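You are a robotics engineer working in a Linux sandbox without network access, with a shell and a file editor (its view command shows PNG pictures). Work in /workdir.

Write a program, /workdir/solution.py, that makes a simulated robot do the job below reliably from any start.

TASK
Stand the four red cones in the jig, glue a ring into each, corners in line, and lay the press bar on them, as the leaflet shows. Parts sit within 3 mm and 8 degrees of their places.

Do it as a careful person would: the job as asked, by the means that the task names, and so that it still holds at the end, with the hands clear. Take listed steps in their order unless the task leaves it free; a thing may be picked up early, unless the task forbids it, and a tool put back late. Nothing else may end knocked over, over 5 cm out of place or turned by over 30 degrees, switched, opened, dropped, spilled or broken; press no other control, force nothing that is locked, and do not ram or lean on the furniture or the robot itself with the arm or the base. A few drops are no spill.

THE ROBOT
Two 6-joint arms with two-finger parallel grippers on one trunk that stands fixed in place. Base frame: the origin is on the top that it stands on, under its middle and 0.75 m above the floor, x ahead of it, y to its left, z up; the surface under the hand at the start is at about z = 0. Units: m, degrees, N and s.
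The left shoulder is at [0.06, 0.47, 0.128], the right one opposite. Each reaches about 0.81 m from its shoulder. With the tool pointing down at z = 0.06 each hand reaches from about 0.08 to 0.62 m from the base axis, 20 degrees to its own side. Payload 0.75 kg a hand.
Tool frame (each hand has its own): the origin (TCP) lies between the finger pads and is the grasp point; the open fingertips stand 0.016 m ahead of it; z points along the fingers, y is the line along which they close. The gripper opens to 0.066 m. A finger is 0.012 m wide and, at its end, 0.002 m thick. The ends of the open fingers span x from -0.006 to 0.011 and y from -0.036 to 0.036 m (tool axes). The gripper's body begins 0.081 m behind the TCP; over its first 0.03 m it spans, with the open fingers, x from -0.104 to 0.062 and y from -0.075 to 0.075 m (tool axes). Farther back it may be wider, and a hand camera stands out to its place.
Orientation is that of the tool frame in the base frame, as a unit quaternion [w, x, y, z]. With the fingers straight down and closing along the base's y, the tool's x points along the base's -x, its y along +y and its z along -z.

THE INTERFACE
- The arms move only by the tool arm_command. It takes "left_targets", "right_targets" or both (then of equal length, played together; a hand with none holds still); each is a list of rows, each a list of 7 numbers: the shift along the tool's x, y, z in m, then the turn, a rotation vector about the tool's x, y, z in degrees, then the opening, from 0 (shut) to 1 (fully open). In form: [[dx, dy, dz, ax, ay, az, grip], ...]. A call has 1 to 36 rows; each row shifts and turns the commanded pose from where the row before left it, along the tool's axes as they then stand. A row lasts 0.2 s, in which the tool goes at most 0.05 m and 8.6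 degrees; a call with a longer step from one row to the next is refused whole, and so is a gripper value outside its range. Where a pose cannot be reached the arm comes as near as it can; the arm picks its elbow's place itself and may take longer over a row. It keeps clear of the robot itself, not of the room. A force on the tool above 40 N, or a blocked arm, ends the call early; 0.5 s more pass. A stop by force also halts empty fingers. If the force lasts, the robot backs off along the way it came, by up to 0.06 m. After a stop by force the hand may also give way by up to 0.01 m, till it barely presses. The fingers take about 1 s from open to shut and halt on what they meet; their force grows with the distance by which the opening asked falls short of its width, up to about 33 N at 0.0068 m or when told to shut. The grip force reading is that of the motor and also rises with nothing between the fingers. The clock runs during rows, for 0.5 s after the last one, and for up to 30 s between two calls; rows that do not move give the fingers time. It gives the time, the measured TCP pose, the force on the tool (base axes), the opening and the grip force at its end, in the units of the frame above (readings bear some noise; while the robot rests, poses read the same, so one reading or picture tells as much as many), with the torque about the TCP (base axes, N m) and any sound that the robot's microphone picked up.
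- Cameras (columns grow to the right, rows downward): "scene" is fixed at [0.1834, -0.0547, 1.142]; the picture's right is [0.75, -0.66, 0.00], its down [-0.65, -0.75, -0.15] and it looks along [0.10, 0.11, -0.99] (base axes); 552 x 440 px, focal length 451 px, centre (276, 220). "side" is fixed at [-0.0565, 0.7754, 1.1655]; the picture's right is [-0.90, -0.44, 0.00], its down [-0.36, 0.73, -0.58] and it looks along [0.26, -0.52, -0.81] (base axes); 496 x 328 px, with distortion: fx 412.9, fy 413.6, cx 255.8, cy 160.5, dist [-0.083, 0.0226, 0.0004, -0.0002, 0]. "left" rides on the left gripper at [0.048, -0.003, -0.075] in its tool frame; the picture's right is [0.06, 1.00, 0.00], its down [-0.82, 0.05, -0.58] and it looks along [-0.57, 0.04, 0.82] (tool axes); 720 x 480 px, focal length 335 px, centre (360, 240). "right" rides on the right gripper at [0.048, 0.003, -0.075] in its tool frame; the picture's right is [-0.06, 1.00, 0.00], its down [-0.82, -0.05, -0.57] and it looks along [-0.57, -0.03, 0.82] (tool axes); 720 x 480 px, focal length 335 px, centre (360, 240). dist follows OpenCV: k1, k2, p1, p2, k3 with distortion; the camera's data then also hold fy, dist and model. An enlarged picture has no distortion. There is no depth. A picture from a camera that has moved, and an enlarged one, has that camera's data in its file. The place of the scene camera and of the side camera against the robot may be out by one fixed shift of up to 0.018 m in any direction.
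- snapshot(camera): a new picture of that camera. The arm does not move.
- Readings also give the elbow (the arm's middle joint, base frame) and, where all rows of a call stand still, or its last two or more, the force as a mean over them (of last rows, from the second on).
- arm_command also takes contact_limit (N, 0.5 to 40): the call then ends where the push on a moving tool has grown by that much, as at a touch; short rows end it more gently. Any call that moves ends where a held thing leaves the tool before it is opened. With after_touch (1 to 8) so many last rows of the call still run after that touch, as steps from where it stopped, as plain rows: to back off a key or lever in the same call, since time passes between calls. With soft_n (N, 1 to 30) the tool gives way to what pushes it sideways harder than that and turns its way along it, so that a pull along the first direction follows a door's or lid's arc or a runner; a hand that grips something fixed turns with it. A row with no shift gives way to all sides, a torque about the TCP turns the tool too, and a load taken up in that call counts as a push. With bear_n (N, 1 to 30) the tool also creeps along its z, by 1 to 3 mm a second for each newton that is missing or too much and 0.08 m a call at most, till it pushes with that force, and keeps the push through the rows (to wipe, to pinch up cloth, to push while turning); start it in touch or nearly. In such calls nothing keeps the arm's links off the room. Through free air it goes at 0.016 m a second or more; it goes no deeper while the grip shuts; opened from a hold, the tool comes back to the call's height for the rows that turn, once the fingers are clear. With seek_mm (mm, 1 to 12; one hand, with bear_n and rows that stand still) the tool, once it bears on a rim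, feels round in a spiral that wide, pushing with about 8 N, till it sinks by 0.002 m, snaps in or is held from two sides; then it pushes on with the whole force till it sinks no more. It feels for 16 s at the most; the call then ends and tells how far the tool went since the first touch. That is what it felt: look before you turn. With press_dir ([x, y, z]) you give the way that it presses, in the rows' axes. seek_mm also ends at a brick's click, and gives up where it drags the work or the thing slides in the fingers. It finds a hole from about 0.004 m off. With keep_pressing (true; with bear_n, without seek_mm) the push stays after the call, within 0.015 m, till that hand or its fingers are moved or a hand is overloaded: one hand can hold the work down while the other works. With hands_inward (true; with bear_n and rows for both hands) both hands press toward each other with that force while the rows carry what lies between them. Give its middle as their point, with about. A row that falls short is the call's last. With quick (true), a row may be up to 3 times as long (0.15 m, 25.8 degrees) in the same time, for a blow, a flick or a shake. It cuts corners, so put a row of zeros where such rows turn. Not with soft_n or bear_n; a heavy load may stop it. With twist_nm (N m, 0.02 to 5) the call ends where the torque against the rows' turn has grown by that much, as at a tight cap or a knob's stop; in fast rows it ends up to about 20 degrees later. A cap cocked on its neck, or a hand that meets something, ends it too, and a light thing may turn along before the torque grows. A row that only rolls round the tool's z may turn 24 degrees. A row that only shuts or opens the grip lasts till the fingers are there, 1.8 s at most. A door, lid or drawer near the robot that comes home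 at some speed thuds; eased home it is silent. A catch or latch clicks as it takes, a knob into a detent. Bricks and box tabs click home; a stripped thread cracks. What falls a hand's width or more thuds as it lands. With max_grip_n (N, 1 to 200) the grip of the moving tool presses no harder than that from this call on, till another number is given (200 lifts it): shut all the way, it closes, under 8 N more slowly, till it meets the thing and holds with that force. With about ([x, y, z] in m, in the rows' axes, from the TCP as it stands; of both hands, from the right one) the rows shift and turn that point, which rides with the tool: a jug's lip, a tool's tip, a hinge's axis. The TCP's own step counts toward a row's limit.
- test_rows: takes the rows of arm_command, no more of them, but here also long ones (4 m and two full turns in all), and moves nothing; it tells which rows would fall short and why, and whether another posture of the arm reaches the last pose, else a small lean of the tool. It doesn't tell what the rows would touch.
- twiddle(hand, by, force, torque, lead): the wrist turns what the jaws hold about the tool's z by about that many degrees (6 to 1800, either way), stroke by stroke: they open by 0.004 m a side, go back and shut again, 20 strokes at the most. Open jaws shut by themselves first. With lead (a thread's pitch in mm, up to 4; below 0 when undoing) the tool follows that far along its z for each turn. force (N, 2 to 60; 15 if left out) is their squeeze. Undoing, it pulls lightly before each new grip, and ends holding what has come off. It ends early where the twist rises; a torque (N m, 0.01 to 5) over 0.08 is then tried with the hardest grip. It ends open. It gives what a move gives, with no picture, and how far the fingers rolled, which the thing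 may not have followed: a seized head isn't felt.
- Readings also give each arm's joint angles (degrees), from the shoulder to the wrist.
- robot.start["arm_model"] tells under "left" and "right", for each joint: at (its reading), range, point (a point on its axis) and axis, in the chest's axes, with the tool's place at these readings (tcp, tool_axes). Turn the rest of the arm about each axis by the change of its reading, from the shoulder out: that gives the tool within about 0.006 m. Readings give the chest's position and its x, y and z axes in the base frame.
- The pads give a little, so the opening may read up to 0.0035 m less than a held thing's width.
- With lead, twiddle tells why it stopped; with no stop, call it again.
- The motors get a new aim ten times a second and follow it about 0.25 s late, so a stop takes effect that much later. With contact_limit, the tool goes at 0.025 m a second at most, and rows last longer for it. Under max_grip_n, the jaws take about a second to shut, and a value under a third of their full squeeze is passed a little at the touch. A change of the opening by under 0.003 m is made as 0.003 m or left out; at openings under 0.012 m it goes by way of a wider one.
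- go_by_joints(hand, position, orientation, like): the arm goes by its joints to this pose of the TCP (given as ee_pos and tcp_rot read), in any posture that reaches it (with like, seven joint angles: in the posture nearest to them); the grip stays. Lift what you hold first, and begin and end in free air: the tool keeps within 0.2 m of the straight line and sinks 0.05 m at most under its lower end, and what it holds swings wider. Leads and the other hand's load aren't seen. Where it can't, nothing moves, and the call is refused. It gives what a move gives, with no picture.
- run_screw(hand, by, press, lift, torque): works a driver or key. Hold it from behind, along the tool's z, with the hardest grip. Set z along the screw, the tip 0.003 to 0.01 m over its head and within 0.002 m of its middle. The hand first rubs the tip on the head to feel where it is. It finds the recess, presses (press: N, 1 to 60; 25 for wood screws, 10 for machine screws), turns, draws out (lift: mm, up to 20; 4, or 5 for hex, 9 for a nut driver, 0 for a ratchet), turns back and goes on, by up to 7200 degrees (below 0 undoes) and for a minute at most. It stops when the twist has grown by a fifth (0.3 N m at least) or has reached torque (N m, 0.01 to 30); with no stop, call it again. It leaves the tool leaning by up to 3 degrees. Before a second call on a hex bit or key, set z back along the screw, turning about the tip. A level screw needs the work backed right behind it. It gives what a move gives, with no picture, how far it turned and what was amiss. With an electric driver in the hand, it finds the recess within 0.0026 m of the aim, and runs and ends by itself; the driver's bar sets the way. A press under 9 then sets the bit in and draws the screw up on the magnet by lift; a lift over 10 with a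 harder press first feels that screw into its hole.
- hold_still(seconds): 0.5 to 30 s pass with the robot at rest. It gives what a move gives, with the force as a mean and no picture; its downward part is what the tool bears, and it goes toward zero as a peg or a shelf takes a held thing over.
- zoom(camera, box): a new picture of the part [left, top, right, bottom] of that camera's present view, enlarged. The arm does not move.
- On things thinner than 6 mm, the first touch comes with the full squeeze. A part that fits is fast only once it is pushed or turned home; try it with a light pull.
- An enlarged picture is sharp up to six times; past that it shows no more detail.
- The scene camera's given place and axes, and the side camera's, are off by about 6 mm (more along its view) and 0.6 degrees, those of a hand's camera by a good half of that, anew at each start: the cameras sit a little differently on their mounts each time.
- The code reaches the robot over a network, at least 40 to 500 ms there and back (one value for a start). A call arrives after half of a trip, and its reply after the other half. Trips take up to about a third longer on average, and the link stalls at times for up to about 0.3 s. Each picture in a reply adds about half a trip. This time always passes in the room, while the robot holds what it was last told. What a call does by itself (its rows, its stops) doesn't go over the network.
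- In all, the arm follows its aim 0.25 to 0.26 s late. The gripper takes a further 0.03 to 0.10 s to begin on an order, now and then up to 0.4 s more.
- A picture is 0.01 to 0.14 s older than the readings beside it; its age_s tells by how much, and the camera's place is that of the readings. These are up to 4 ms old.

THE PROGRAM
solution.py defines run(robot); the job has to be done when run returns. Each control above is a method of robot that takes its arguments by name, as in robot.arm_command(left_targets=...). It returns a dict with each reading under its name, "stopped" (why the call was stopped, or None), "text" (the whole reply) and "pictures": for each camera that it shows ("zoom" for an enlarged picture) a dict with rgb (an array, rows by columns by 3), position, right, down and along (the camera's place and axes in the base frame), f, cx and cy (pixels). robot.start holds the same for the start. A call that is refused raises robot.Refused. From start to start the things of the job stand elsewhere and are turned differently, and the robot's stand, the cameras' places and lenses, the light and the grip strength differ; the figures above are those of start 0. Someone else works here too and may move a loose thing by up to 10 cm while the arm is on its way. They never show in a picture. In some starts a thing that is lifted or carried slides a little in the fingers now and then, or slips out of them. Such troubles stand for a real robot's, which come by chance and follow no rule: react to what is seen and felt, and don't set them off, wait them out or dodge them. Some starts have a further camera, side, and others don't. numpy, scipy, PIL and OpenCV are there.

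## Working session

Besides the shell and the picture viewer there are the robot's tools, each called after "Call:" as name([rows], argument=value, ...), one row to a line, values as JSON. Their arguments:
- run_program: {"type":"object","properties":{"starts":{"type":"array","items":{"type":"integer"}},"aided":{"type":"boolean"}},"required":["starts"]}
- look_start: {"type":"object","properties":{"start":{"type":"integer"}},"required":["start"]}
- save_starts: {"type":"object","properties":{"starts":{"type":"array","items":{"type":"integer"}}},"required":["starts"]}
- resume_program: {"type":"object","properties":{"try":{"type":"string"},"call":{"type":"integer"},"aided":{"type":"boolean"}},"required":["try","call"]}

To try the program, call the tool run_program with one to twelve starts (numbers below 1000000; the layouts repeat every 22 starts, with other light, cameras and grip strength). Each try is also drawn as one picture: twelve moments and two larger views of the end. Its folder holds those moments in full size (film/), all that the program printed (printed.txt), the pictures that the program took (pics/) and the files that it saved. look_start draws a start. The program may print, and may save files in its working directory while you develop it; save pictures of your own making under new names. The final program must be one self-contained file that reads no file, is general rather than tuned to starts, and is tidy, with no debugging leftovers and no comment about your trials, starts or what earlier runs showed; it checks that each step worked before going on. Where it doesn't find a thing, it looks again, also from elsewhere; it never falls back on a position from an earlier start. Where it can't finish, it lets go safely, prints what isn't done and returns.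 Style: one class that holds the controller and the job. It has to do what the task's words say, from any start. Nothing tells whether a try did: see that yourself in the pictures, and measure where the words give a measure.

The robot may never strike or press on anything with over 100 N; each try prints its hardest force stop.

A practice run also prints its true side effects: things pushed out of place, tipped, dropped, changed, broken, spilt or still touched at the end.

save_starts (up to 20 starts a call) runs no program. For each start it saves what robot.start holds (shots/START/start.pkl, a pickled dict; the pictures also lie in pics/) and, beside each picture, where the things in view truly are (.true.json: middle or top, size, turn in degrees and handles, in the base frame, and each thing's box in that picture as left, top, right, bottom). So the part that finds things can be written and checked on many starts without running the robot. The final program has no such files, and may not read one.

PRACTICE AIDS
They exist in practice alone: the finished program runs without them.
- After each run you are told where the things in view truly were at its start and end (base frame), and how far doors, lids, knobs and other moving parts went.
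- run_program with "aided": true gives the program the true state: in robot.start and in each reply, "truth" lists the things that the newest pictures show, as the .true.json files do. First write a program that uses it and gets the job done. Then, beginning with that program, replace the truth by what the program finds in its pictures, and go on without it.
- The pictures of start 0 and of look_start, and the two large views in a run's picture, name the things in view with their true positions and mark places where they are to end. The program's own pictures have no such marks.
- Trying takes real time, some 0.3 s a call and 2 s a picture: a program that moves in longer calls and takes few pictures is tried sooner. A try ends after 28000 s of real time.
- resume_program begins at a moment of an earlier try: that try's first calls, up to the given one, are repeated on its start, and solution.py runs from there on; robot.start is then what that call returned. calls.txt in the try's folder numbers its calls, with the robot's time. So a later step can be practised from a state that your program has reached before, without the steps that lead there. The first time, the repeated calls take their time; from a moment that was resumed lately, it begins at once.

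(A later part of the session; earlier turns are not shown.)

```bash
cd /workdir; cat src/a_head.py src/b_geom.py src/c_models.py
```

```text
"""Stand four cones in the jig, glue a ring into each and lay the press bar on them.

Every part is found by fitting the edges of a solid model to the pictures. The same fits
calibrate the arms, whose readings differ from where the hands truly are.
Lengths are in metres, angles in degrees; a twist is three degrees and three millimetres.
"""
import itertools
from collections import Counter
from functools import partial
from types import SimpleNamespace as Record

import cv2
import numpy as np
from scipy.spatial import ConvexHull, KDTree
from scipy.spatial.transform import Rotation

# ---------------------------------------------------------------- geometry

X, Y, Z = np.eye(3)
inv = np.linalg.inv
norm = np.linalg.norm


def turn(vector):
    """Rotation matrix of a rotation vector."""
    return Rotation.from_rotvec(np.asarray(vector, float), degrees=True).as_matrix()


def rotvec(matrix):
    return Rotation.from_matrix(matrix[:3, :3]).as_rotvec(degrees=True)


def pose(position=(0, 0, 0), rotation=np.eye(3)):
    frame = np.eye(4)
    frame[:3, :3], frame[:3, 3] = rotation, position
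    return frame


def spin(vector):
    return pose(rotation=turn(vector))


def carry(frame, points):
    return np.asarray(points) @ frame[:3, :3].T + frame[:3, 3]


def from_twist(twist):
    return pose(np.asarray(twist[3:]) / 1000, turn(twist[:3]))


def to_twist(frame):
    return np.r_[rotvec(frame), frame[:3, 3] * 1000]


def adjoint(frame):
    """Maps a small twist from the given frame into its parent."""
    rotation = frame[:3, :3]
    lever = np.cross(frame[:3, 3] * 1000 * np.pi / 180, rotation.T).T
    return np.block([[rotation, np.zeros((3, 3))], [lever, rotation]])


def spread(*sigmas):
    """Covariance of independent errors."""
    return np.diag(np.square(np.maximum(sigmas, 1e-3)))


def heading(vector):
    return np.degrees(np.arctan2(vector[1], vector[0]))


def angle_between(a, b):
    return np.degrees(np.arctan2(norm(np.cross(a, b)), np.dot(a, b)))


def wrap(angle, period=360.0):
    return (angle + period / 2) % period - period / 2


def tool_axes(yaw, pitch=0.0, roll=0.0):
    """Fingers down, leant forward by pitch toward the heading yaw, then rolled."""
    return turn(yaw * Z) @ turn((180 - pitch) * Y) @ turn(roll * Z)


def raised(frame, height):
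    return pose(height * Z) @ frame


def ramp(value, low, high):
    return np.clip((value - low) / (high - low), 0, 1)


def between(first, last, count):
    """So many poses along the straight way from the first to the last, which is among them."""
    shift, swing = last[:3, 3] - first[:3, 3], rotvec(inv(first) @ last)
    return [pose(first[:3, 3] + share * shift, first[:3, :3] @ turn(share * swing))
            for share in np.arange(1, count + 1) / count]


# ---------------------------------------------------------------- solid models (given in mm)

def circle(radius, z, count=24, y=0.0, phase=0.0, depth=None):
    angles = np.radians(phase + np.arange(count) * 360 / count)
    return np.c_[radius * np.cos(angles), y + (depth or radius) * np.sin(angles), np.full(count, z)]


def hexagon(radius, z, y=0.0):
    """Corners on the y axis, flats facing x."""
    return circle(radius, z, 6, y, 30)


def block(xs, ys, zs):
    return np.array([[x, y, z] for x in xs for y in ys for z in zs], float)


def solid(colour, *points, marks=(), drawn=None, creases=True, hollow=False):
    """Convex hull of the points with its edges; marks are closed lines on its upper or lower face.

    drawn picks, by their two ends, the edges that are modelled well enough to be fitted.
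    Without creases, only the outline and the marks are. A hollow solid is open at the top.
    """
    points = np.vstack(points)
    hull = ConvexHull(points)
    normals = hull.equations[:, :3]
    ends, sides = [], []
    for face, corners in enumerate(hull.simplices):
        for k, other in enumerate(hull.neighbors[face]):
            edge = points[np.delete(corners, k)]
            if other > face and normals[face] @ normals[other] < 0.99999:
                if drawn is None or drawn(edge):
                    ends.append(edge)
                    sides.append((normals[face], normals[other]))
    creased = [creases and a @ b < 0.8 for a, b in sides]
    for line in marks:
        ends += list(np.stack([line, np.roll(line, -1, 0)], 1))
        sides += [(Z, Z) if line[0, 2] > points[:, 2].min() else (-Z, -Z)] * len(line)
        creased += [True] * len(line)
    return Record(colour=colour, ends=np.reshape(ends, (-1, 2, 3)) / 1000,
                  sides=np.reshape(sides, (-1, 2, 3)), creased=np.array(creased, bool),
                  planes=np.unique(hull.equations.round(6), axis=0) / [1, 1, 1, 1000],
                  corners=points / 1000, hollow=hollow)


SOCKET_Y = np.array([-0.15, -0.05, 0.05, 0.15])
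SOCKET_TOP, PIN_Y, PIN_TOP = 0.0645, 0.212, 0.155
JIG = [solid("brown", block((-42, 42), (-235, 235), (0, 12)), drawn=lambda e: e[:, 2].min() > 1)]
JIG += [solid("blue", circle(33.6, 12, y=y), circle(29.1, 64.5, y=y),
              marks=[hexagon(21.6, 64.5, y)], drawn=lambda e: e[:, 2].max() > 13)
        for y in SOCKET_Y * 1000]
JIG += [solid("any", circle(5, 22, 16, y), circle(5, 153, 16, y), circle(4, 155, 16, y),
              drawn=lambda e: e[:, 2].max() > 23) for y in (-212, 212)]
JIG += [solid("any", circle(11, 12, y=y), circle(11, 22, y=y), drawn=lambda e: e[:, 2].max() > 13)
        for y in (-212, 212)]

# The cone's origin is the middle of its mouth, its tip on -z.
CONE = [solid("red", hexagon(41, 0), hexagon(2.3, -99), hollow=True)]

RING = [solid("cream", circle(15, 0), *(circle(radius, z, 6, phase=phase) for z in (14.5, 16)
                                        for radius, phase in ((29.8, 10), (32.6, 30), (29.8, 50))),
              marks=[circle(13.6, 5.2, 16), circle(8, 3.5, 10), circle(8, 0, 10)],
              drawn=lambda e: e[:, 2].min() > 14, creases=False)]

BAR = [solid("steel", block((-13.8, 13.8), (-228, 228), (12, 24)),
             marks=[circle(6.4, 24, 16, y) for y in (-212, 212)]),
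       solid("slate", *(block((x - 11, 11 - x), (y - 34.8, 34.8 - y), (24, 48 - z))
                        for x, y, z in {*itertools.permutations((0, 3.3, 3.3)),
                                        *itertools.permutations((1, 1, 3.3))}), creases=False)]
BAR += [solid("any", circle(27, 0, y=y), circle(27, 2, y=y), circle(10, 10, y=y),
              drawn=lambda e: False) for y in SOCKET_Y * 1000]

BOTTLE = [solid("any", circle(17, 0, depth=11.5), circle(17, 50, depth=11.5), circle(6.8, 63),
                drawn=lambda e: e[:, 2].max() < 1 or np.ptp(e[:, 2]) > 1),
          solid("yellow", circle(7.4, 63, 16), circle(7.4, 72, 16), circle(3.4, 75.4, 16)),
          solid("yellow", circle(3.4, 75.4, 12), circle(0.7, 108, 12))]
NOZZLE = pose((0, 0, 0.108))
HOLES = np.array([[0, -PIN_Y, 0.012], [0, PIN_Y, 0.012]])
CLOSE_UPS = {"bottle": [NOZZLE[:3, 3]], "bar": HOLES}


# What stands round the work: the robot's own pole and bases, and, from the jig, the bench's walls.
FLOOR = [solid("any", block((-300, 1000), (-1200, 1200), (-100, 0)))]
STAND = [solid("any", circle(radius, 0, 12), circle(radius, top, 12))
         for radius, top in ((24, 1100), (55, 40))]
BASE = [solid("any", circle(radius, 0, 12), circle(radius, top, 12))
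        for radius, top in ((100, 22), (62, 165))]
# An arm refuses to bring its hand, by its own readings, into this room round its base.
NO_ENTRY = [solid("any", circle(radius, 0), circle(radius, top))
            for radius, top in ((122, 73), (65, 205))]
WALLS = [solid("any", block((-700, 600), (-800, -625), (-100, 1000))),
         solid("any", block((430, 600), (-800, 1200), (-100, 1000)))]
LEAFLET = [solid("any", block((225, 430), (-310, 310), [0]), block((345, 430), (-310, 310), [250]))]


def edge_balls(parts):
    """Small balls along a model's outline, to stand for it while it is carried."""
    points = []
    for part in parts:
        for corner, other in itertools.combinations(part.corners[::1 + len(part.corners) // 14], 2):
            points += list(np.linspace(corner, other, 2 + int(norm(other - corner) / 0.02)))
    points = np.array(points)
    outermost = np.argsort(-norm(points - points.mean(0), axis=1))
    _, first = np.unique((points[outermost] / 0.02).round(), axis=0, return_index=True)
    return np.c_[points[outermost][first], np.full(len(first), 0.001)]


def tumbles(rolls, patches):
    """Poses of a thing whose axis may point anywhere, from its coloured patches on that axis."""
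    return [spin(yaw * Z) @ spin(tilt * Y) @ spin(roll * Z) @ pose(-patch * Z)
            for tilt, roll, patch in itertools.product(range(0, 181, 30), rolls, patches)
            for yaw in np.linspace(0, 360, round(1 + 11 * np.sin(np.radians(tilt))), endpoint=False)]


def kind(parts, count, patch, headings, rest=np.eye(4), tumbled=(), usual=0.75, least=30,
         rough=0.004, vague=(0,) * 6):
    """A sort of thing, which shows as a patch of a colour, a radius and a height.

    rest is its usual pose from the spot on the bench under that patch, to be tried at the headings;
    tumbled are the poses to try after a fall. usual is the share of its edges that a good fit finds;
    a view must show at least so many points of them. rough is the share by which its distance,
    judged by its size, may be out, and vague a twist of it that the scene camera can't tell.
    """
    balls = edge_balls(parts)
    return Record(parts=parts, count=count, colour=patch[0], radius=patch[1], height=patch[2],
                  headings=sorted(headings, key=abs), rest=rest, tumbled=tumbled, usual=usual,
                  least=least, rough=rough, vague=vague, balls=balls,
                  span=1.2 * norm(carry(rest, balls[:, :3]), axis=1).max())


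KINDS = {
    "jig": kind(JIG, 1, ("blue", 0.03, 0.05), [0], pose(0.05 * Y), usual=0.7),
    "cone": kind(CONE, 4, ("red", 0.03, 0.03), range(-180, 180, 24),
                 pose((0.027, 0, 0.0336), turn(71.3 * Y)), tumbles((0, 30), [-0.03])),
    "bar": kind(BAR, 1, ("slate", 0.014, 0.045), range(-90, 90, 10), usual=0.7,
                tumbled=[spin(yaw * Z) @ pose(-0.04 * Z) for yaw in range(-90, 90, 10)],
                vague=(0, 15, 0, -6.3, 0, 0)),
    "ring": kind(RING, 4, ("cream", 0.028, 0.015), (0, 20, 40), tumbled=tumbles((0, 30), [0.01]),
                 least=20, rough=0.015),
    "bottle": kind(BOTTLE, 1, ("yellow", 0.009, 0.055), (45, 90, 135, 180), usual=0.65,
                   tumbled=tumbles((0, 90), (0.025, 0.075)), least=10, rough=0.06),
}


def label_of(name):
    return name.split()[0]


def kind_of(name):
    return KINDS[label_of(name)]


def names_of(label):
    count = KINDS[label].count
    return [label] if count == 1 else [f"{label} {k + 1}" for k in range(count)]


def mirrored(width, colour, points, **options):
    """A pair of finger solids at an opening, in the tool frame."""
    points = np.array(points, float) + [0, width * 500, 0]
    return [solid(colour, points * [1, side, 1], **options) for side in (-1, 1)]


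def fingertips(width):
    """The outline of the fingers' ends."""
    points = [[8.9, 0, 16], [-1.1, 0, 16], [8.9, 1.5, 16], [-1.1, 1.5, 16],
              [-10.6, 0, -45], [-10.6, 20, -45], [18.6, 0, -30], [18.6, 20, -30]]
    return mirrored(width, "dark", points, drawn=lambda e: e[:, 2].max() > 0, creases=False)


def finger_shadow(width):
    """A little more than the fingers cover in their camera's picture."""
    return mirrored(width, "dark", np.vstack([block((-2.3, 10), (-1, 2.5), [17]),
                                              block((-13, 21), (-1, 21), [-30]),
                                              block((-17, 29), (-1, 21), [-62])]))
```

```bash
cd /workdir; cat src/d_vision.py src/e_arm.py
```

```text
# ---------------------------------------------------------------- pictures

def camera_pose(picture):
    axes = np.array([picture["right"], picture["down"], picture["along"]]).T
    return pose(picture["position"], Rotation.from_matrix(axes).as_matrix())


def lens_of(picture):
    return dict(f=picture["f"], centre=np.array([picture["cx"], picture["cy"]]),
                size=np.array(picture["rgb"].shape[1::-1]))


def white_of(picture):
    """Colour of the bench in a picture, scaled to a mean of one."""
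    view = Record(frame=camera_pose(picture), **lens_of(picture))
    rgb = cv2.blur(picture["rgb"].astype(np.float32), (5, 5))[::4, ::4]
    pixels = np.dstack(np.meshgrid(np.arange(rgb.shape[1]), np.arange(rgb.shape[0]))) * 4.0
    spots = on_plane(view, pixels.reshape(-1, 2), 0.0)
    bench = rgb.reshape(-1, 3)[(abs(spots[:, 0] - 0.28) < 0.24) & (abs(spots[:, 1]) < 0.56)]
    if len(bench) < 200:
        bench = rgb.reshape(-1, 3)
    bench = bench[bench.sum(1) >= np.percentile(bench.sum(1), 60)]
    white = np.median(bench / bench.mean(1, keepdims=True), axis=0)
    return white.astype(np.float32)


def make_view(picture, white, frame):
    """A picture scaled so that the bench is about (1, 1, 1), with its camera."""
    rgb = cv2.GaussianBlur(picture["rgb"].astype(np.float32), (0, 0), 0.9) / white
    level = max(np.percentile(rgb[::4, ::4].mean(2), 80), 110.0)
    return Record(rgb=(rgb / level).astype(np.float32), frame=frame, maps={},
                  balls=np.zeros((0, 4)), **lens_of(picture))


def colour_score(colour, rgb):
    """How well pixels match a named colour, from 0 to 1."""
    logs = np.log(rgb + 0.027)
    red, blue, level = logs[..., 0] - logs[..., 1], logs[..., 2] - logs[..., 1], rgb.mean(-1)
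    lit = ramp(level, 0.16, 0.28)
    if colour == "red":
        return ramp(red, 0.3, 0.55) * ramp(blue, -0.4, -0.25)
    if colour == "blue":
        return ramp(blue - red, 0.18, 0.33) * ramp(level, 0.08, 0.16)
    if colour == "brown":
        return ramp(red, 0.05, 0.13) * ramp(-blue, 0.05, 0.13) * ramp(-red, -0.55, -0.35) * lit
    if colour == "cream":
        return ramp(-blue, 0.08, 0.15) * ramp(-red, -0.15, -0.09) * ramp(blue, -0.6, -0.45) * lit
    if colour == "yellow":
        return ramp(-blue, 0.4, 0.65) * ramp(-red, -0.5, -0.35) * lit
    if colour == "steel":
        bluish = ramp(blue - red, 0.02, 0.07) * ramp(red - blue, -0.33, -0.22)
        return np.maximum(bluish * ramp(level, 0.25, 0.4), ramp(level, 1.12, 1.25))
    if colour == "slate":
        return ramp(-level, -0.8, -0.55) * ramp(-abs(blue - red), -0.35, -0.25)
    if colour == "white":
        return ramp(-red, -0.3, -0.18) * ramp(blue, -0.3, -0.18) * ramp(level, 0.35, 0.5)
    if colour == "dark":
        return ramp(-rgb.max(-1), -0.55, -0.33)
    return np.ones_like(level)


def colour_map(view, colour):
    if colour not in view.maps:
        view.maps[colour] = colour_score(colour, view.rgb)
    return view.maps[colour]


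def project(view, points):
    """Pixels of points given in the camera's frame."""
    return points[..., :2] / np.maximum(points[..., 2:], 1e-3) * view.f + view.centre


def pixel_of(view, points):
    return project(view, carry(inv(view.frame), points))


def on_plane(view, pixels, height):
    """Where the rays through the pixels meet a level plane."""
    pixels = np.atleast_2d(pixels)
    rays = np.c_[(pixels - view.centre) / view.f, np.ones(len(pixels))] @ view.frame[:3, :3].T
    origin = view.frame[:3, 3]
    return origin + rays * ((height - origin[2]) / np.minimum(rays[:, 2:], -1e-6))


def in_picture(view, pixels, border=3):
    return ((pixels > border) & (pixels < view.size - border)).all(-1)


def look_up(image, pixels):
    pixels = (pixels - 0.5).astype(np.float32)
    return cv2.remap(image, pixels[..., 0], pixels[..., 1], cv2.INTER_LINEAR,
                     borderMode=cv2.BORDER_REPLICATE)


def hidden(part, points, eye):
    """Which points the part hides from the eye; all in the part's frame."""
    near = points @ part.planes[:, :3].T + part.planes[:, 3] + 2e-4
    far = part.planes[:, :3] @ eye + part.planes[:, 3] + 2e-4
    crossing = near / np.where(near == far, 1e-9, near - far)
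    enter = np.where(near > 0, np.where(far < 0, crossing, 2), 0).max(1)
    leave = np.where((near <= 0) & (far > 0), crossing, 1)
    through_mouth = part.hollow & (enter == 0) & (part.planes[leave.argmin(1), 2] > 0.99)
    return (enter < leave.min(1)) & ~through_mouth


def behind_balls(view, points):
    """Which points, given in the camera's frame, the balls that stand for the arms hide."""
    distance = norm(points, axis=1, keepdims=True)
    ahead = points / distance @ view.balls[:, :3].T
    aside = (view.balls[:, :3] ** 2).sum(1) - ahead ** 2
    return ((aside < view.balls[:, 3] ** 2) & (ahead > 0) & (ahead < distance)).any(1)


def visible_edges(view, parts, relative, blockers=(), step=5.0):
    """Points along the edges that the camera sees of a model at a pose relative to it.

    blockers are pairs of another model and its pose relative to the camera.
    """
    eye = inv(relative)[:3, 3]
    points, normals, outer, owner = [], [], [], []
    for index, part in enumerate(parts):
        facing = np.einsum("ejk,ek->ej", part.sides, eye - part.ends[:, 0]) > 0
        rim = facing[:, 0] != facing[:, 1]
        ends = carry(relative, part.ends)
        keep = (rim | (facing.all(1) & part.creased)) & (ends[..., 2].min(1) > 0.015)
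        pixels = project(view, ends[keep])
        along = pixels[:, 1] - pixels[:, 0]
        length = norm(along, axis=1) + 1e-9
        across = along[:, ::-1] * [1, -1] / length[:, None]
        middle = part.corners.mean(0)
        inward = project(view, carry(relative, 0.98 * part.ends[keep, 0] + 0.02 * middle))
        across *= np.where((across * (inward - pixels[:, 0])).sum(1) > 0, -1, 1)[:, None]
        counts = np.clip(length / step, 1, 90).astype(int) * (length > 1)
        edge = np.repeat(np.arange(len(counts)), counts)
        share = (np.arange(len(edge)) - np.repeat(np.cumsum(counts) - counts, counts) + 0.5)
        share = (share / counts[edge])[:, None]
        points.append(part.ends[keep][edge, 0] * (1 - share) + part.ends[keep][edge, 1] * share)
        normals.append(across[edge])
        outer.append(rim[keep][edge])
        owner.append(np.full(len(edge), index))
    points, normals, outer, owner = map(np.concatenate, (points, normals, outer, owner))
    seen = in_picture(view, project(view, carry(relative, points)))
    seen &= ~behind_balls(view, carry(relative, points))
    for index, part in enumerate(parts):
        seen[seen] = ~hidden(part, points[seen], eye) | (owner[seen] == index)
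    for others, place in blockers:
        theirs = carry(inv(place) @ relative, points)
        for part in others:
            seen[seen] = ~hidden(part, theirs[seen], inv(place)[:3, 3])
    colours = np.array([part.colour for part in parts])[owner[seen]]
    return Record(points=points[seen], normals=normals[seen], outer=outer[seen], colours=colours)


def edge_evidence(view, edges, pixels, reach):
    """Strength of a fitting edge in the picture at offsets along each point's normal."""
    offsets = np.arange(-reach - 3, reach + 3.01, 0.5)
    lines = pixels[:, None] + offsets[:, None] * edges.normals[:, None]
    sideways = edges.normals[:, None, ::-1] * [1.5, -1.5]
    profile = sum(look_up(view.rgb, lines + k * sideways) for k in (-1, 0, 1)) / 3
    logs = np.log(profile + 0.15)
    change = logs[:, 7:-5] - logs[:, 5:-7]
    grey = change.mean(2, keepdims=True)
    slope = np.sqrt(grey[..., 0] ** 2 + 6 * ((change - grey) ** 2).sum(2))
    match = np.ones(profile.shape[:2], np.float32)
    for colour in set(edges.colours):
        match[edges.colours == colour] = colour_score(colour, profile[edges.colours == colour])
    inside, outside = match[:, :-12], match[:, 12:]
    plain = (edges.colours == "any")[:, None]
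    fitting = np.where(edges.outer[:, None], inside * (1 - 0.7 * outside),
                       0.7 * np.maximum(inside, outside))
    return offsets[6:-6], slope, np.where(plain, 0.5, fitting)


def match_edges(view, edges, pixels, reach):
    """The offset of the picture's edge from each point, and a weight for it."""
    offsets, slope, fitting = edge_evidence(view, edges, pixels, reach)
    strength = slope / (slope + 0.04) * (0.08 + 0.92 * fitting)
    peak = (slope[:, 1:-1] >= slope[:, 2:]) & (slope[:, 1:-1] > slope[:, :-2])
    score = peak * strength[:, 1:-1] * np.exp(-0.5 * (offsets[1:-1] / reach) ** 2)
    best, rows = score.argmax(1) + 1, np.arange(len(pixels))
    before, top, after = (slope[rows, best + k] for k in (-1, 0, 1))
    shift = np.clip(0.25 * (before - after) / np.minimum(before - 2 * top + after, -1e-6), -1, 1)
    return offsets[best] + shift, strength[rows, best] * (score.max(1) > 0.03)


def best_shift(view, edges, pixels, reach):
    """The shift in the picture, within reach, that lays the model's outline on its colour."""
    stride = max(1.5, reach / 22)
    steps = np.arange(-reach, reach + 0.1, stride)
    shifts = np.dstack(np.meshgrid(steps, steps)).reshape(-1, 2)
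    score = np.zeros(len(shifts))
    for colour in set(edges.colours) - {"any"}:
        pick = np.nonzero((edges.colours == colour) & edges.outer)[0]
        if len(pick):
            thin = 1 + len(pick) // 150
            pick = pick[::thin]
            image = cv2.GaussianBlur(colour_map(view, colour), (0, 0), stride)
            spots = pixels[pick] + shifts[:, None]
            gap = edges.normals[pick] * (1.5 + 1.5 * stride)
            score += thin * (look_up(image, spots - gap) - look_up(image, spots + gap)).sum(1)
    score *= 1 - 0.3 * (shifts ** 2).sum(1) / reach ** 2
    return shifts[score.argmax()], stride


def pixel_motion(view, relative, points):
    """Derivative of the points' pixels by a twist of the model."""
    base = project(view, carry(relative, points))
    moved = [project(view, carry(relative @ from_twist(0.01 * e), points)) for e in np.eye(6)]
    return (np.stack(moved, 2) - base[..., None]) * 100


def fit_once(view, parts, guess, doubt, blockers, start, slack):
    """One run of the edge fit, from coarse to fine, begun at the pose start."""
    lost = Record(share=0.0, count=0, merit=0.0)
    edges = visible_edges(view, parts, start, blockers)
    if len(edges.points) < 12:
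        return lost
    prior, relative = inv(doubt), start
    motion = pixel_motion(view, start, edges.points)
    sigma = np.sqrt(np.median(np.einsum("nik,kl,nil->n", motion, doubt, motion)))
    reach = float(np.clip(slack * sigma, 3, 110))
    if reach > 7:
        shift, stride = best_shift(view, edges, project(view, carry(start, edges.points)), reach)
        mean = motion.mean(0)
        gain = doubt @ mean.T @ inv(mean @ doubt @ mean.T + np.eye(2))
        relative = start @ from_twist(gain @ shift)
        reach = min(reach, 6 + 2 * stride + reach / 10)
    for _ in range(16):
        edges = visible_edges(view, parts, relative, blockers)
        if len(edges.points) < 12:
            return lost
        pixels = project(view, carry(relative, edges.points))
        offsets, weights = match_edges(view, edges, pixels, np.ceil(reach))
        slopes = np.einsum("ni,nik->nk", edges.normals, pixel_motion(view, relative, edges.points))
        strayed, step = to_twist(inv(guess) @ relative), np.zeros(6)
        for scale in (1.0, 0.5, 0.3, 0.25):
            misses = offsets - slopes @ step
            trust = weights / (1 + (misses / max(scale * reach, 0.6)) ** 2) ** 2
            information = (slopes.T * trust) @ slopes * 0.5
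            step = np.linalg.solve(information + prior,
                                   0.5 * slopes.T @ (trust * offsets) - prior @ strayed)
        relative = relative @ from_twist(step)
        moved = np.sqrt(np.mean((slopes @ step) ** 2))
        if reach <= 2 and moved < 0.15:
            break
        reach = max(2, reach * (0.75 if moved < reach / 5 else 0.9))
    found = (abs(offsets - slopes @ step) < 1.3) & (weights > 0.12)
    return Record(relative=relative, information=information, pull=prior @ (strayed + step),
                  share=float(found.mean()), count=int(found.sum()), merit=float(trust.mean()))


def fit_model(view, parts, guess, doubt, blockers=(), good=0.7, tries=6, slack=2.5):
    """Fits a model's edges to the view, from a guess of its pose relative to the camera.

    doubt is the guess's covariance, as a twist of the model. Gives the pose, what the picture
    tells there (curvature and slope of the likelihood) and the share of the edges found.
    """
    best = fit_once(view, parts, guess, doubt, blockers, guess, slack)
    strays = np.random.default_rng(0).standard_normal((tries // 2, 6)) @ np.linalg.cholesky(doubt).T
    for stray in np.stack([strays, -strays], 1).reshape(-1, 6):
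        if best.share >= good:
            break
        other = fit_once(view, parts, guess, doubt, blockers, guess @ from_twist(stray), slack)
        if other.merit * other.count > best.merit * best.count:
            best = other
    return best


def ranked(fits):
    """The fits that found enough edges to go by, best first."""
    return sorted((fit for fit in fits if fit.count >= 24), key=lambda fit: -fit.merit * fit.count)


def colour_spots(view, sort, known=()):
    """Places over the bench, best first, where a patch like that of a sort of thing lies.

    What the things at the known places cover is left out.
    """
    image, cell = colour_map(view, sort.colour).copy(), 0.004
    for place, part in itertools.product(known, sort.parts):
        corners = carry(inv(view.frame) @ place, part.corners)
        if corners[:, 2].min() > 0.02:
            cv2.fillConvexPoly(image, cv2.convexHull(project(view, corners).astype(np.int32)), 0)
    xs, ys = np.meshgrid(np.arange(-0.05, 0.66, cell), np.arange(-0.7, 0.62, cell))
    plane = np.dstack([xs, ys, np.full(xs.shape, sort.height)])
    pixels = pixel_of(view, plane)
    plan = look_up(image, pixels) * in_picture(view, pixels, 0)
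    near, far = (cv2.GaussianBlur(plan, (0, 0), k * sort.radius / cell) for k in (0.7, 1.6))
    patch = near - far
    peaks = (patch > 0.07) & (patch >= cv2.dilate(patch, np.ones((11, 11))))
    return plane[peaks][np.argsort(-patch[peaks])]


# ---------------------------------------------------------------- the arms

SIDE = {"left": 1, "right": -1}
SHOULDER = {hand: np.array([0.0603, 0.47 * side, 0.128]) for hand, side in SIDE.items()}
AXES = np.array([Z, Y, Y, Z, Y, Z])
LINKS = np.array([[0, 0, 0], [0.06, 0, 0.3], [0, 0, 0], [0, 0, 0.3], [0, 0, 0], [0, 0, 0.1998]])
LOWEST = np.array([-170, -100, 20, -170, 10, -168])
HIGHEST = np.array([170, 67, 170, 170, 122, 168])
PLAY = np.array([0.28, 0.52, 0.32, 0.1, 0.08, 0.24])
FULL_OPENING = 0.066
CAMERA_MOUNT = {"left": pose((0.048, -0.003, -0.0743), turn((-28.09, -26.47, 83.63))),
                "right": pose((0.048, 0.003, -0.0743), turn((-26.9, -28.55, 90.22)))}

# Balls that cover the arm, as x, y, z and radius in mm.
UPPER_ARM = np.array([[0, 0, z, 42] for z in (120, 180, 240, 300)] + [[60, 0, 300, 45]]) / 1000
FOREARM = np.array([[0, 0, z, 40] for z in (50, 100, 150, 200, 250, 300)]) / 1000
RAIL = ((14, 10, -96, 16), (9, 34, -96, 16), (4, 58, -96, 16), (11, 69, -87, 7))
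GRIPPER = np.array([[x * a, y * b, z, radius] for x, y, z, radius in RAIL for a in (-1, 1) for b in (-1, 1)]
                   + [[0, 0, z, 36] for z in (-125, -160)] + [[52, 0, -90, 16]]
                   + [[x, y, -120, 25] for x in (-55, -85) for y in (-14, 14)]) / 1000
FINGER = np.array([[3.5 + side * x, y, z, radius] for side in (-1, 1) for x, y, z, radius in
                   ((3, 1.5, 14, 2), (4, 2.5, 6, 3.5), (5.5, 3.5, -4, 5), (7, 5.5, -17, 7),
                    (8.5, 8, -33, 10), (11, 10, -50, 12), (14, 11, -67, 14))]) / 1000


def other_hand(hand):
    return "left" if hand == "right" else "right"


def joint_signs(hand):
    """The left arm's readings are mirrored."""
    return np.where(AXES[:, 2] > 0, -SIDE[hand], 1)


def chain(hand, joints):
    """The frame of each joint, turned, and last the tool's; joints may be a whole path."""
    joints = np.asarray(joints, float)
    turns = np.tile(np.eye(4), joints.shape + (1, 1))
    rotations = turn((joints[..., None] * AXES).reshape(-1, 3))
    turns[..., :3, :3] = rotations.reshape(joints.shape + (3, 3))
    frames, frame = [], pose(SHOULDER[hand])
    for k, link in enumerate(LINKS):
        frames.append(frame @ turns[..., k, :, :])
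        frame = frames[-1] @ pose(link)
    return frames + [frame]


def solve_arm(hand, tool):
    """Joint angles for a tool pose, with elbow up and wrist bent forward; None out of reach."""
    wrist = tool[:3, 3] - LINKS[5, 2] * tool[:3, 2] - SHOULDER[hand]
    upper, fore, distance = norm(LINKS[1]), LINKS[3, 2], norm(wrist)
    if not 0.03 < distance < upper + fore:
        return None
    opening = np.arccos((upper ** 2 + distance ** 2 - fore ** 2) / (2 * upper * distance))
    bend = np.arccos((distance ** 2 - upper ** 2 - fore ** 2) / (2 * upper * fore))
    crook = angle_between(LINKS[1], Z)
    arm = [heading(wrist), angle_between(wrist, Z) - np.degrees(opening) - crook,
           np.degrees(bend) + crook]
    rest = (turn(arm[0] * Z) @ turn((arm[1] + arm[2]) * Y)).T @ tool[:3, :3]
    twist, pitch = heading(rest[:, 2]), angle_between(rest[:, 2], Z)
    roll = heading((turn(twist * Z) @ turn(pitch * Y)).T @ rest[:, 0])
    return np.array(arm + [twist, pitch, roll])


def steered(hand, postures, points):
    """The postures with shoulder and elbow turned so that the tool comes to the points."""
    postures = postures.copy()
    for _ in range(5):
        frames = chain(hand, postures)
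        tips = frames[-1][:, :3, 3]
        levers = np.stack([np.cross(frame[:, :3, :3] @ axis, tips - frame[:, :3, 3])
                           for frame, axis in zip(frames, AXES[:3])], 1)
        steps = inv(levers @ levers.transpose(0, 2, 1) + 0.001 * np.eye(3)) @ levers @ (points - tips)[..., None]
        postures[:, :3] += np.degrees(steps[..., 0]).clip(-25, 25)
    return postures.clip(LOWEST + 2, HIGHEST - 2)


def arches(hand, start, goal, tracks):
    """Sets of five postures between two others, which lead the tool along tracks, lifted more or less."""
    postures, points = [], []
    for track, steep, *lifts in itertools.product(tracks, (False, True), *[(0, 0.04, 0.09, 0.15)] * 2):
        gone = np.r_[0, np.cumsum(norm(np.diff(track, axis=0), axis=1))]
        shares = np.array([0.05, 0.28, 0.5, 0.72, 0.95] if steep else [0.14, 0.32, 0.5, 0.68, 0.86])
        marks = gone[-1] * (np.r_[0, shares[1:-1], 1] if steep else shares)
        postures.append(start + shares[:, None] * (goal - start))
        points.append(np.transpose([np.interp(marks, gone, values) for values in track.T])
                      + np.interp(shares, (0.35, 0.65), lifts)[:, None] * Z)
    return steered(hand, np.vstack(postures), np.vstack(points)).reshape(-1, 5, 6)


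def leeway(joints):
    """Degrees left to the nearest joint limit."""
    return np.minimum(joints - LOWEST, HIGHEST - joints).min()


def finger_balls(width):
    ball = FINGER + [0, width / 2, 0, 0]
    return np.vstack([ball, ball * [1, -1, 1, 1]])


def placed_balls(frames, balls):
    """The balls in the base frame, for each of the frames."""
    centres = np.einsum("...ij,kj->...ki", frames[..., :3, :3], balls[:, :3])
    radii = np.broadcast_to(balls[:, 3:], centres.shape[:-1] + (1,))
    return np.concatenate([centres + frames[..., None, :3, 3], radii], -1)


def gap_to_model(parts, place, balls):
    """A lower bound of each ball's distance from a model."""
    local = carry(inv(place), balls[..., :3])
    gaps = np.full(local.shape[:-1], 0.06)
    for part in parts:
        low, high = part.corners.min(0) - 0.1, part.corners.max(0) + 0.1
        near = ((local > low) & (local < high)).all(-1)
        outside = (local[near] @ part.planes[:, :3].T + part.planes[:, 3]).max(1)
        gaps[near] = np.minimum(gaps[near], outside - balls[near][:, 3])
    return gaps


def efforts(hand, path):
    """How many rows each step of a path takes at a brisk pace."""
    tools = chain(hand, path)[-1]
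    cosines = (np.einsum("nij,nij->n", tools[:-1, :3, :3], tools[1:, :3, :3]) - 1) / 2
    return np.max([norm(np.diff(tools[:, :3, 3], axis=0), axis=1) / 0.034,
                   np.degrees(np.arccos(cosines.clip(-1, 1))) / 6.2,
                   abs(np.diff(path, axis=0)).max(1) / 8], axis=0)


def paced(hand, path, speed):
    """The path cut into rows, gently sped up and slowed down; speed 1 is a brisk pace."""
    effort = np.r_[0, np.cumsum(efforts(hand, path) / speed + 1e-6)]
    for count in itertools.count(1):
        steps = np.minimum(1, np.minimum(np.arange(1, count + 1), np.arange(count, 0, -1)) / 3)
        if steps.sum() >= effort[-1]:
            marks = np.cumsum(steps) / steps.sum() * effort[-1]
            return np.stack([np.interp(marks, effort, angles) for angles in path.T], 1)
```

```bash
cd /workdir; sed -n 1,360p src/f_core.py
```

```text
# ---------------------------------------------------------------- the controller

JOINT_DOUBT = spread(0.5, 0.6, 0.6, 1.8, 1.6, 3.2)
SLACK = spread(0.5, 0.5, 0.5, 1.8, 1.8, 1.8)
FIT_NOISE = spread(0.2, 0.2, 0.2, 0.3, 0.3, 0.3)
ON_BENCH = spread(0.2, 0.2, 14, 14, 14, 0.3)
TUMBLING = spread(13, 13, 13, 11, 11, 11)
IN_HAND = spread(7, 7, 7, 5, 5, 5)
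CREEP = spread(0.3, 0.3, 0.3, 0.2, 0.2, 0.2)
MARGIN = 0.022
STAND_OFF = 0.075
WITHDRAWAL = 0.055
PARKED = np.array([0.0, -22, 82, 0, 112, 0])
LOOKOUTS = np.array([(0.3, -0.3, 0), (0.3, 0.3, 0), (0.15, -0.15, 0), (0.15, 0.15, 0), (0.45, -0.1, 0),
                     (0.4, -0.52, 0), (0.4, 0.52, 0)])
SEAT_HEIGHT = {"cone": 0.1165, "ring": 0.1005, "bar": 0.1165}
RING_BITE = 0.0055
RING_ORDER = (3, 2, 1, 0)
OPEN_TIME = 52  # seconds within which a ring must follow its glue
MOST_STEPS = 36


def seats_of(label, socket):
    """The poses on the jig, all as good as each other, in which a part is to end."""
    y, turns = (0, (0, 180)) if label == "bar" else (SOCKET_Y[socket], range(0, 360, 60))
    return [pose((0, y, SEAT_HEIGHT[label]), turn(yaw * Z)) for yaw in turns]


def glue_spot(socket, direction):
    """The middle of a cone's seat in a flat or a corner, on the jig."""
    radius = 0.0286 if direction % 60 == 0 else 0.0318
    return carry(seats_of("cone", socket)[0] @ spin(direction * Z), [radius, 0, -0.0044])


def levelled(label, place):
    """The pose nearest to a place in which a thing rests on the bench in its usual way."""
    rest = KINDS[label].rest
    spot = max((place @ spin(yaw * Z) @ inv(rest) for yaw in range(0, 360, 60)),
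               key=lambda frame: frame[2, 2].round(6))
    return pose(spot[:3, 3] * [1, 1, 0], turn(heading(spot[:, 0]) * Z)) @ rest


def is_at_rest(label, place):
    level = levelled(label, place)
    sides = [angle_between(place[:3, 0], turn(yaw * level[:3, 2]) @ level[:3, 0]) for yaw in range(0, 360, 60)]
    return min(sides) < 12 and angle_between(place[:3, 2], level[:3, 2]) < 6 and abs(place - level)[2, 3] < 0.005


def lowest_point(parts, place):
    return min(carry(place, part.corners)[:, 2].min() for part in parts)


def pinch(height, yaw, slant, pad, roll=0):
    """The tool's pose on a thing, with a point (x, z) of the pads at a height on its axis."""
    return pose((0, 0, height), tool_axes(yaw, slant, roll)) @ pose((-pad[0], 0, -pad[1]))


def ring_pinch(slant):
    """Across two flats, with just the fingers' ends below the rim."""
    lean = np.radians(abs(slant))
    return pinch(0.016, 30, slant, (0.0045, 0.016 - (RING_BITE - 0.0045 * np.sin(lean)) / np.cos(lean)))


def landings(label, grasp):
    """The best ways, with their costs, to hold a thing over the bench in order to let it go.

    Where the hand can't hold it as it rests, it leans or hangs a little above, to right itself.
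    """
    sort, ways = KINDS[label], []
    for lean in GRIPS[label].leans:
        tools = [sort.rest @ spin(yaw * Z) @ grasp @ spin(lean * Y) for yaw in range(0, 360, 60)]
        tool = min(tools, key=lambda tool: tool[2, 2].round(6))
        tool = raised(tool, -lowest_point(sort.parts, tool @ inv(grasp)))
        body, slant = placed_balls(tool, GRIPPER), angle_between(tool[:3, 2], -Z)
        drop = max(0, 0.003 - (body[:, 2] - body[:, 3]).min(), -lowest_point(fingertips(FULL_OPENING), tool))
        if slant < 82 and drop < (0.003 if label == "bottle" else 0.04):
            ways.append((40 * abs(lean) + 30000 * drop + 60 * max(0, slant - 70), raised(tool, drop) @ inv(grasp)))
    return sorted(ways, key=lambda way: way[0])[:3]


# How each kind is handled: the grasps and the turns about its axis that give others, both with a
# cost; the grip's opening, width and force; the pace at which it is carried; the heights above
# its seat at which it arrives and is let go; the leans from which it falls back to rest.
HEXAGONAL = [(0, yaw) for yaw in range(0, 360, 60)]
GRIPS = {
    "cone": Record(grasps=[(abs(slant - 65) / 2 + roll / 6, pinch(-0.0325, 0, slant, (pad, 0.004), roll))
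                           for slant in (58, 71, 85, 100) for roll, pad in ((0, -0.0045), (180, 0.0135))],
                   turns=HEXAGONAL, opening=FULL_OPENING, widths=(0.045, 0.063), force=15, pace=0.8,
                   hover=0.075, release=0.005, leans=range(-45, 46, 15)),
    "bottle": Record(grasps=[(4 * abs(68 - slant) + cost, pinch(0.043, 0, slant, (0.004, pad)))
                             for slant in (52, 60, 68, 74) for cost, pad in ((0, 0.004), (400, 0.0095))],
                     turns=[(60 * abs(np.sin(2 * yaw)) + 50 * abs(np.sin(yaw)), np.degrees(yaw))
                            for yaw in np.radians(range(0, 360, 15))],
                     opening=FULL_OPENING, widths=(0.015, 0.04), force=19, pace=1.25, leans=(-10, -5, 0, 5, 10, -90, 90)),
    "ring": Record(grasps=[(abs(slant - 8) / 2, ring_pinch(slant)) for slant in (-28, -15, 0, 15, 30, 42)],
                   turns=HEXAGONAL, opening=FULL_OPENING, widths=(0.052, 0.061), force=12, pace=1.1,
                   hover=0.045, release=RING_BITE + 0.0025, leans=range(-90, 91, 10)),
    "bar": Record(grasps=[(abs(slant - 15), pinch(0.037, 90, slant, (0.0045, 0.009)))
                          for slant in (0, 8, 16, 28)],
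                  turns=[(0, 0), (0, 180)], opening=0.036, widths=(0.014, 0.023), force=200, pace=0.7,
                  hover=0.06, release=0.001, leans=(-8, 0, 8)),
}

# The further grasps, and what else differs, for a thing that has fallen and may lie anyhow.
# A bottle that can't be stood up from where it lies is first laid down elsewhere.
AFTER_A_FALL = {
    "cone": [dict(grasps=[(cost, pinch(height, 0, slant, (0.0045, 0.005))) for slant in range(60, 301, 15)
                          for cost, height in ((30, -0.042), (120, -0.06))], widths=(0.025, 0.063))],
    "bottle": [dict(grasps=[(cost, pinch(height, 0, slant, (0.004, pad))) for slant in range(-168, 181, 12)
                            for cost, height, pad in spots], opening=opening, widths=(0.009, 0.04))
               for opening, spots in ((0.05, [(20, 0.043, 0.009), (100, 0.025, 0.009), (400, 0.035, 0.013)]),
                                      (0.03, [(0, 0.069, 0.011)]))],
    "ring": [dict(grasps=[(cost, pinch(0.0153, 30, slant, (0.0045, 0.016 - bite)))
                          for slant in range(-165, 181, 15) for cost, bite in ((30, 0.006), (300, 0.002), (600, -0.003))
                          if bite > 0 or 45 < abs(slant) < 135])],
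    "bar": [dict(grasps=[(30 + abs(slant), pinch(0.037, 90, slant, (0.0045, 0.009))) for slant in (-30, -15, 45)])],
}


def stray_grip(label, attempt):
    """How to take a thing that lies amiss: in any way in which it can then be set down."""
    changes = AFTER_A_FALL[label][attempt % len(AFTER_A_FALL[label])]
    grip = Record(**{**vars(GRIPS[label]), **changes})
    grasps = grip.grasps + GRIPS[label].grasps * (label != "bottle")
    grip.grasps = [(cost + way[0], grasp) for cost, grasp in grasps for way in landings(label, grasp)[:1]]
    return grip


class Assembly:
    """The robot's belief about the bench, its moves and the job.

    The belief is a Kalman filter over a tree of frames: hands, cameras and things, each placed
    in its parent. A step that goes wrong raises RuntimeError and is tried again after a new look.
    """

    def __init__(self, robot):
        self.robot = robot
        self.nodes, self.arms, self.slots = {}, {}, {}
        self.seated, self.homes, self.away, self.last_seen = {}, {}, set(), {}
        self.fresh_until, self.last_let_go, self.unglued = [0.0] * 4, 0.0, []
        self.calibrated, self.upset, self.tries = False, False, Counter()
        self.doubt = np.zeros((0, 0))
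        self.random = np.random.default_rng(0)
        pictures = robot.start["pictures"]
        self.white = {camera: white_of(pictures[camera]) for camera in ("scene", *SIDE)}
        self.lenses = {camera: lens_of(pictures[camera]) for camera in self.white}
        self.set_node("scene camera", None, camera_pose(pictures["scene"]),
                      spread(0.7, 0.7, 0.6, 11, 11, 12))
        for hand in SIDE:
            self.arms[hand] = Record(offsets=np.zeros(6), grip=1.0, opening=FULL_OPENING, load=None,
                                     sag=np.zeros(6), way_out=[], shunned=[], adrift=False)
            self.set_doubt(hand + " joints", JOINT_DOUBT)
            self.set_node(hand, None, np.eye(4), SLACK)
            self.set_node(hand + " camera", hand, CAMERA_MOUNT[hand],
                          spread(0.3, 0.3, 0.3, 2.7, 2.7, 2.7))
        self.take_readings(robot.start)
        for hand in SIDE:
            self.restart_command(hand)

    # ------------------------------------------------------------ belief

    def set_doubt(self, name, doubt):
        if name not in self.slots:
            self.slots[name] = slice(len(self.doubt), len(self.doubt) + 6)
            self.doubt = np.pad(self.doubt, (0, 6))
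        slot = self.slots[name]
        self.doubt[slot], self.doubt[:, slot] = 0, 0
        self.doubt[slot, slot] = doubt

    def add_doubt(self, name, doubt):
        self.doubt[self.slots[name], self.slots[name]] += doubt

    def set_node(self, name, parent, local, doubt, wander=IN_HAND):
        """wander is how far the thing may have strayed when it isn't seen where it should be."""
        self.nodes[name] = Record(parent=parent, local=local, wander=wander)
        self.set_doubt(name, doubt)

    def forget(self, name):
        """A thing isn't where it was believed to be."""
        self.last_seen[label_of(name)] = self.place(name)[:3, 3]
        del self.nodes[name]

    def things(self, sort=None):
        return [name for name in self.nodes if label_of(name) in ([sort] if sort else KINDS)]

    def loose(self, sort=None):
        return [name for name in self.things(sort) if self.nodes[name].parent is None and name != "jig"]

    def joints(self, hand):
        return self.arms[hand].reading + self.arms[hand].offsets

    def place(self, name):
        """A frame's pose in the base frame."""
        if name is None:
            return np.eye(4)
        node = self.nodes[name]
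        above = chain(name, self.joints(name))[-1] if name in SIDE else self.place(node.parent)
        return above @ node.local

    def seen_from(self, origin, name):
        return inv(self.place(origin)) @ self.place(name)

    def slopes(self, name, origin=None):
        """Derivative, by the filter's state, of a frame's twist against another frame."""
        slopes = np.zeros((6, len(self.doubt)))
        if name in SIDE:
            back = inv(self.place(name))
            slopes[:, self.slots[name + " joints"]] = np.transpose(
                [adjoint(back @ frame)[:, :3] @ axis
                 for frame, axis in zip(chain(name, self.joints(name)), AXES)])
        elif self.nodes[name].parent:
            slopes = adjoint(inv(self.nodes[name].local)) @ self.slopes(self.nodes[name].parent)
        slopes[:, self.slots[name]] += np.eye(6)
        if origin:
            slopes -= adjoint(self.seen_from(name, origin)) @ self.slopes(origin)
        return slopes

    def doubt_between(self, origin, name):
        slopes = self.slopes(name, origin)
        return slopes @ self.doubt @ slopes.T + FIT_NOISE

    def hand_over(self, name, parent, doubt, wander=IN_HAND):
        """From now on the thing rides with another frame."""
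        change = np.eye(len(self.doubt))
        change[self.slots[name]] = self.slopes(name, parent)
        self.doubt = change @ self.doubt @ change.T
        self.nodes[name] = Record(parent=parent, local=self.seen_from(parent, name), wander=wander)
        self.add_doubt(name, doubt)

    def weigh(self, camera, name, fit):
        """The change of state that a fit calls for, the doubt it removes and how odd it is."""
        noise = FIT_NOISE * (max(0, 0.8 - fit.share) / 0.06) ** 2
        if name not in SIDE:
            depth = np.r_[0, 0, 0, 1000 * kind_of(name).rough * inv(fit.relative)[:3, 3]]
            noise += np.outer(depth, depth)
            if camera == "scene camera":
                noise += np.outer(kind_of(name).vague, kind_of(name).vague)
        slopes, prior = self.slopes(name, camera), inv(self.doubt_between(camera, name) + noise)
        miss = to_twist(inv(self.seen_from(camera, name)) @ fit.relative)
        left = inv(fit.information + prior)
        twist = left @ (fit.information @ miss + fit.pull)
        gain = self.doubt @ slopes.T @ prior
        return gain @ twist, gain @ (inv(prior) - left) @ gain.T, twist @ prior @ twist

    def absorb(self, camera, name, fit, wanted=True):
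        """Takes a fit into the belief, unless it is too odd to be true; tells which.

        The odd fit of a wanted thing means that it has strayed or, on the jig, that the hand has.
        """
        change, removed, oddness = self.weigh(camera, name, fit)
        if oddness > 22:
            hand = self.nodes[camera].parent
            if name == "jig" or name in self.seated.values():
                if hand and oddness < 150:
                    self.add_doubt(hand, 4 * SLACK)
            elif wanted:
                self.add_doubt(name, 4 * self.nodes[name].wander)
            change, removed, oddness = self.weigh(camera, name, fit)
            if oddness > 45:
                return False
        self.doubt -= (removed + removed.T) / 2
        for other, node in self.nodes.items():
            node.local = node.local @ from_twist(change[self.slots[other]])
        for hand, arm in self.arms.items():
            arm.offsets = arm.offsets + change[self.slots[hand + " joints"]]
        return True

    def fade_slack(self, hand, degrees):
        """What the joint offsets don't explain holds only near the posture where it was seen."""
        kept, slot = np.exp(-degrees / 150), self.slots[hand]
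        self.nodes[hand].local = from_twist(kept * to_twist(self.nodes[hand].local))
        self.doubt[slot] *= kept
        self.doubt[:, slot] *= kept
        self.add_doubt(hand, (1 - kept ** 2) * SLACK)

    # ------------------------------------------------------------ looking

    def view_of(self, camera, picture):
        view = make_view(picture, self.white[camera], self.place(camera + " camera"))
        view.source, view.camera = camera, camera + " camera"
        balls = np.vstack([self.arm_balls(hand) for hand in SIDE if hand != camera])
        view.balls = np.c_[carry(inv(view.frame), balls[:, :3]), balls[:, 3] + 0.004]
        return view

    def snapshot(self, camera):
        return self.view_of(camera, self.robot.snapshot(camera=camera)["pictures"][camera])

    def zoom(self, camera, points):
        """An enlarged picture that shows the points."""
        lens = Record(frame=self.place(camera + " camera"), **self.lenses[camera])
        pixels, size = pixel_of(lens, points), lens.size
        half = np.clip((np.ptp(pixels, axis=0) / size).max() * 1.25, 1 / 4, 1) * size / 2
        middle = np.clip((pixels.min(0) + pixels.max(0)) / 2, half, size - half)
        box = [int(round(edge)) for edge in (*(middle - half), *(middle + half))]
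        return self.view_of(camera, self.robot.zoom(camera=camera, box=box)["pictures"]["zoom"])

    def blockers(self, view, name):
        """What may hide a thing in a view, with its pose relative to the camera."""
        models = [(kind_of(other).parts, self.seen_from(view.camera, other))
                  for other in self.things() if other != name]
        if view.source in SIDE:
            models.append((finger_shadow(self.arms[view.source].width),
                           self.seen_from(view.camera, view.source)))
        return models

    def observe(self, view, name, wanted=False):
        """Corrects the belief by a thing's edges. None if they are out of sight, False if amiss.

        A wanted thing is also searched for farther from where it should be.
        """
        sort, blockers = kind_of(name), self.blockers(view, name)
        guess, doubt = self.seen_from(view.camera, name), self.doubt_between(view.camera, name)
        if (visible_edges(view, sort.parts, guess, blockers).colours != "any").sum() < sort.least:
            return None
        fit = fit_model(view, sort.parts, guess, 2 * doubt, blockers, sort.usual + 0.13, 6)
        if fit.share < sort.usual + 0.05 and (wanted or name == "jig"):
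            doubt = 6 * doubt + (name != "jig") * self.nodes[name].wander
            wider = fit_model(view, sort.parts, guess, doubt, blockers, sort.usual + 0.05, 10)
            if wider.share > fit.share + 0.08 and wider.count > fit.count:
                fit = wider
        if fit.share < (0.72 if wanted else 0.85) * sort.usual or fit.count < 0.7 * sort.least:
            return False
        return self.absorb(view.camera, name, fit, wanted)

    def sees(self, hand, name, *others):
        """Whether a new picture of the hand's camera shows the thing; the others are used if it shows them."""
        view = self.snapshot(hand)
        for other in others:
            self.observe(view, other)
        return bool(self.observe(view, name, True))

    def look_closely(self, camera, point, span, *names):
        """Uses what an enlarged picture round a point shows of the things; gives that picture."""
        view = self.zoom(camera, point + block(*[(-span, span)] * 2, [0]))
        for name in names:
            self.observe(view, name)
        return view

    def models(self):
        """The solids that are known to stand about, each with its pose."""
        return [(kind_of(name).parts, self.place(name)) for name in self.things()] + self.stands()

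    def is_free(self, view, spot):
        """Whether no known thing, and no part of the robot, lies on the line of sight to a spot."""
        return not (behind_balls(view, carry(inv(view.frame), [spot]))[0] or any(
            hidden(part, carry(inv(place), [spot]), carry(inv(place), view.frame[:3, 3]))[0]
            for parts, place in self.models() for part in parts))

    def room_round(self, balls, hollows=True):
        """Each ball's distance from the bench and from the known solids, hollow or not."""
        return np.min([gap_to_model(parts, place, balls) for parts, place in self.models() + [(FLOOR, pose())]
                       if hollows or not parts[0].hollow], axis=0)

    def missing(self, *labels):
        return [name for label in labels for name in names_of(label) if name not in self.nodes]

    def spots(self, view, label):
        """Where the view shows patches like those of a kind that no known thing accounts for."""
        return list(colour_spots(view, KINDS[label], map(self.place, self.things(label))))
```

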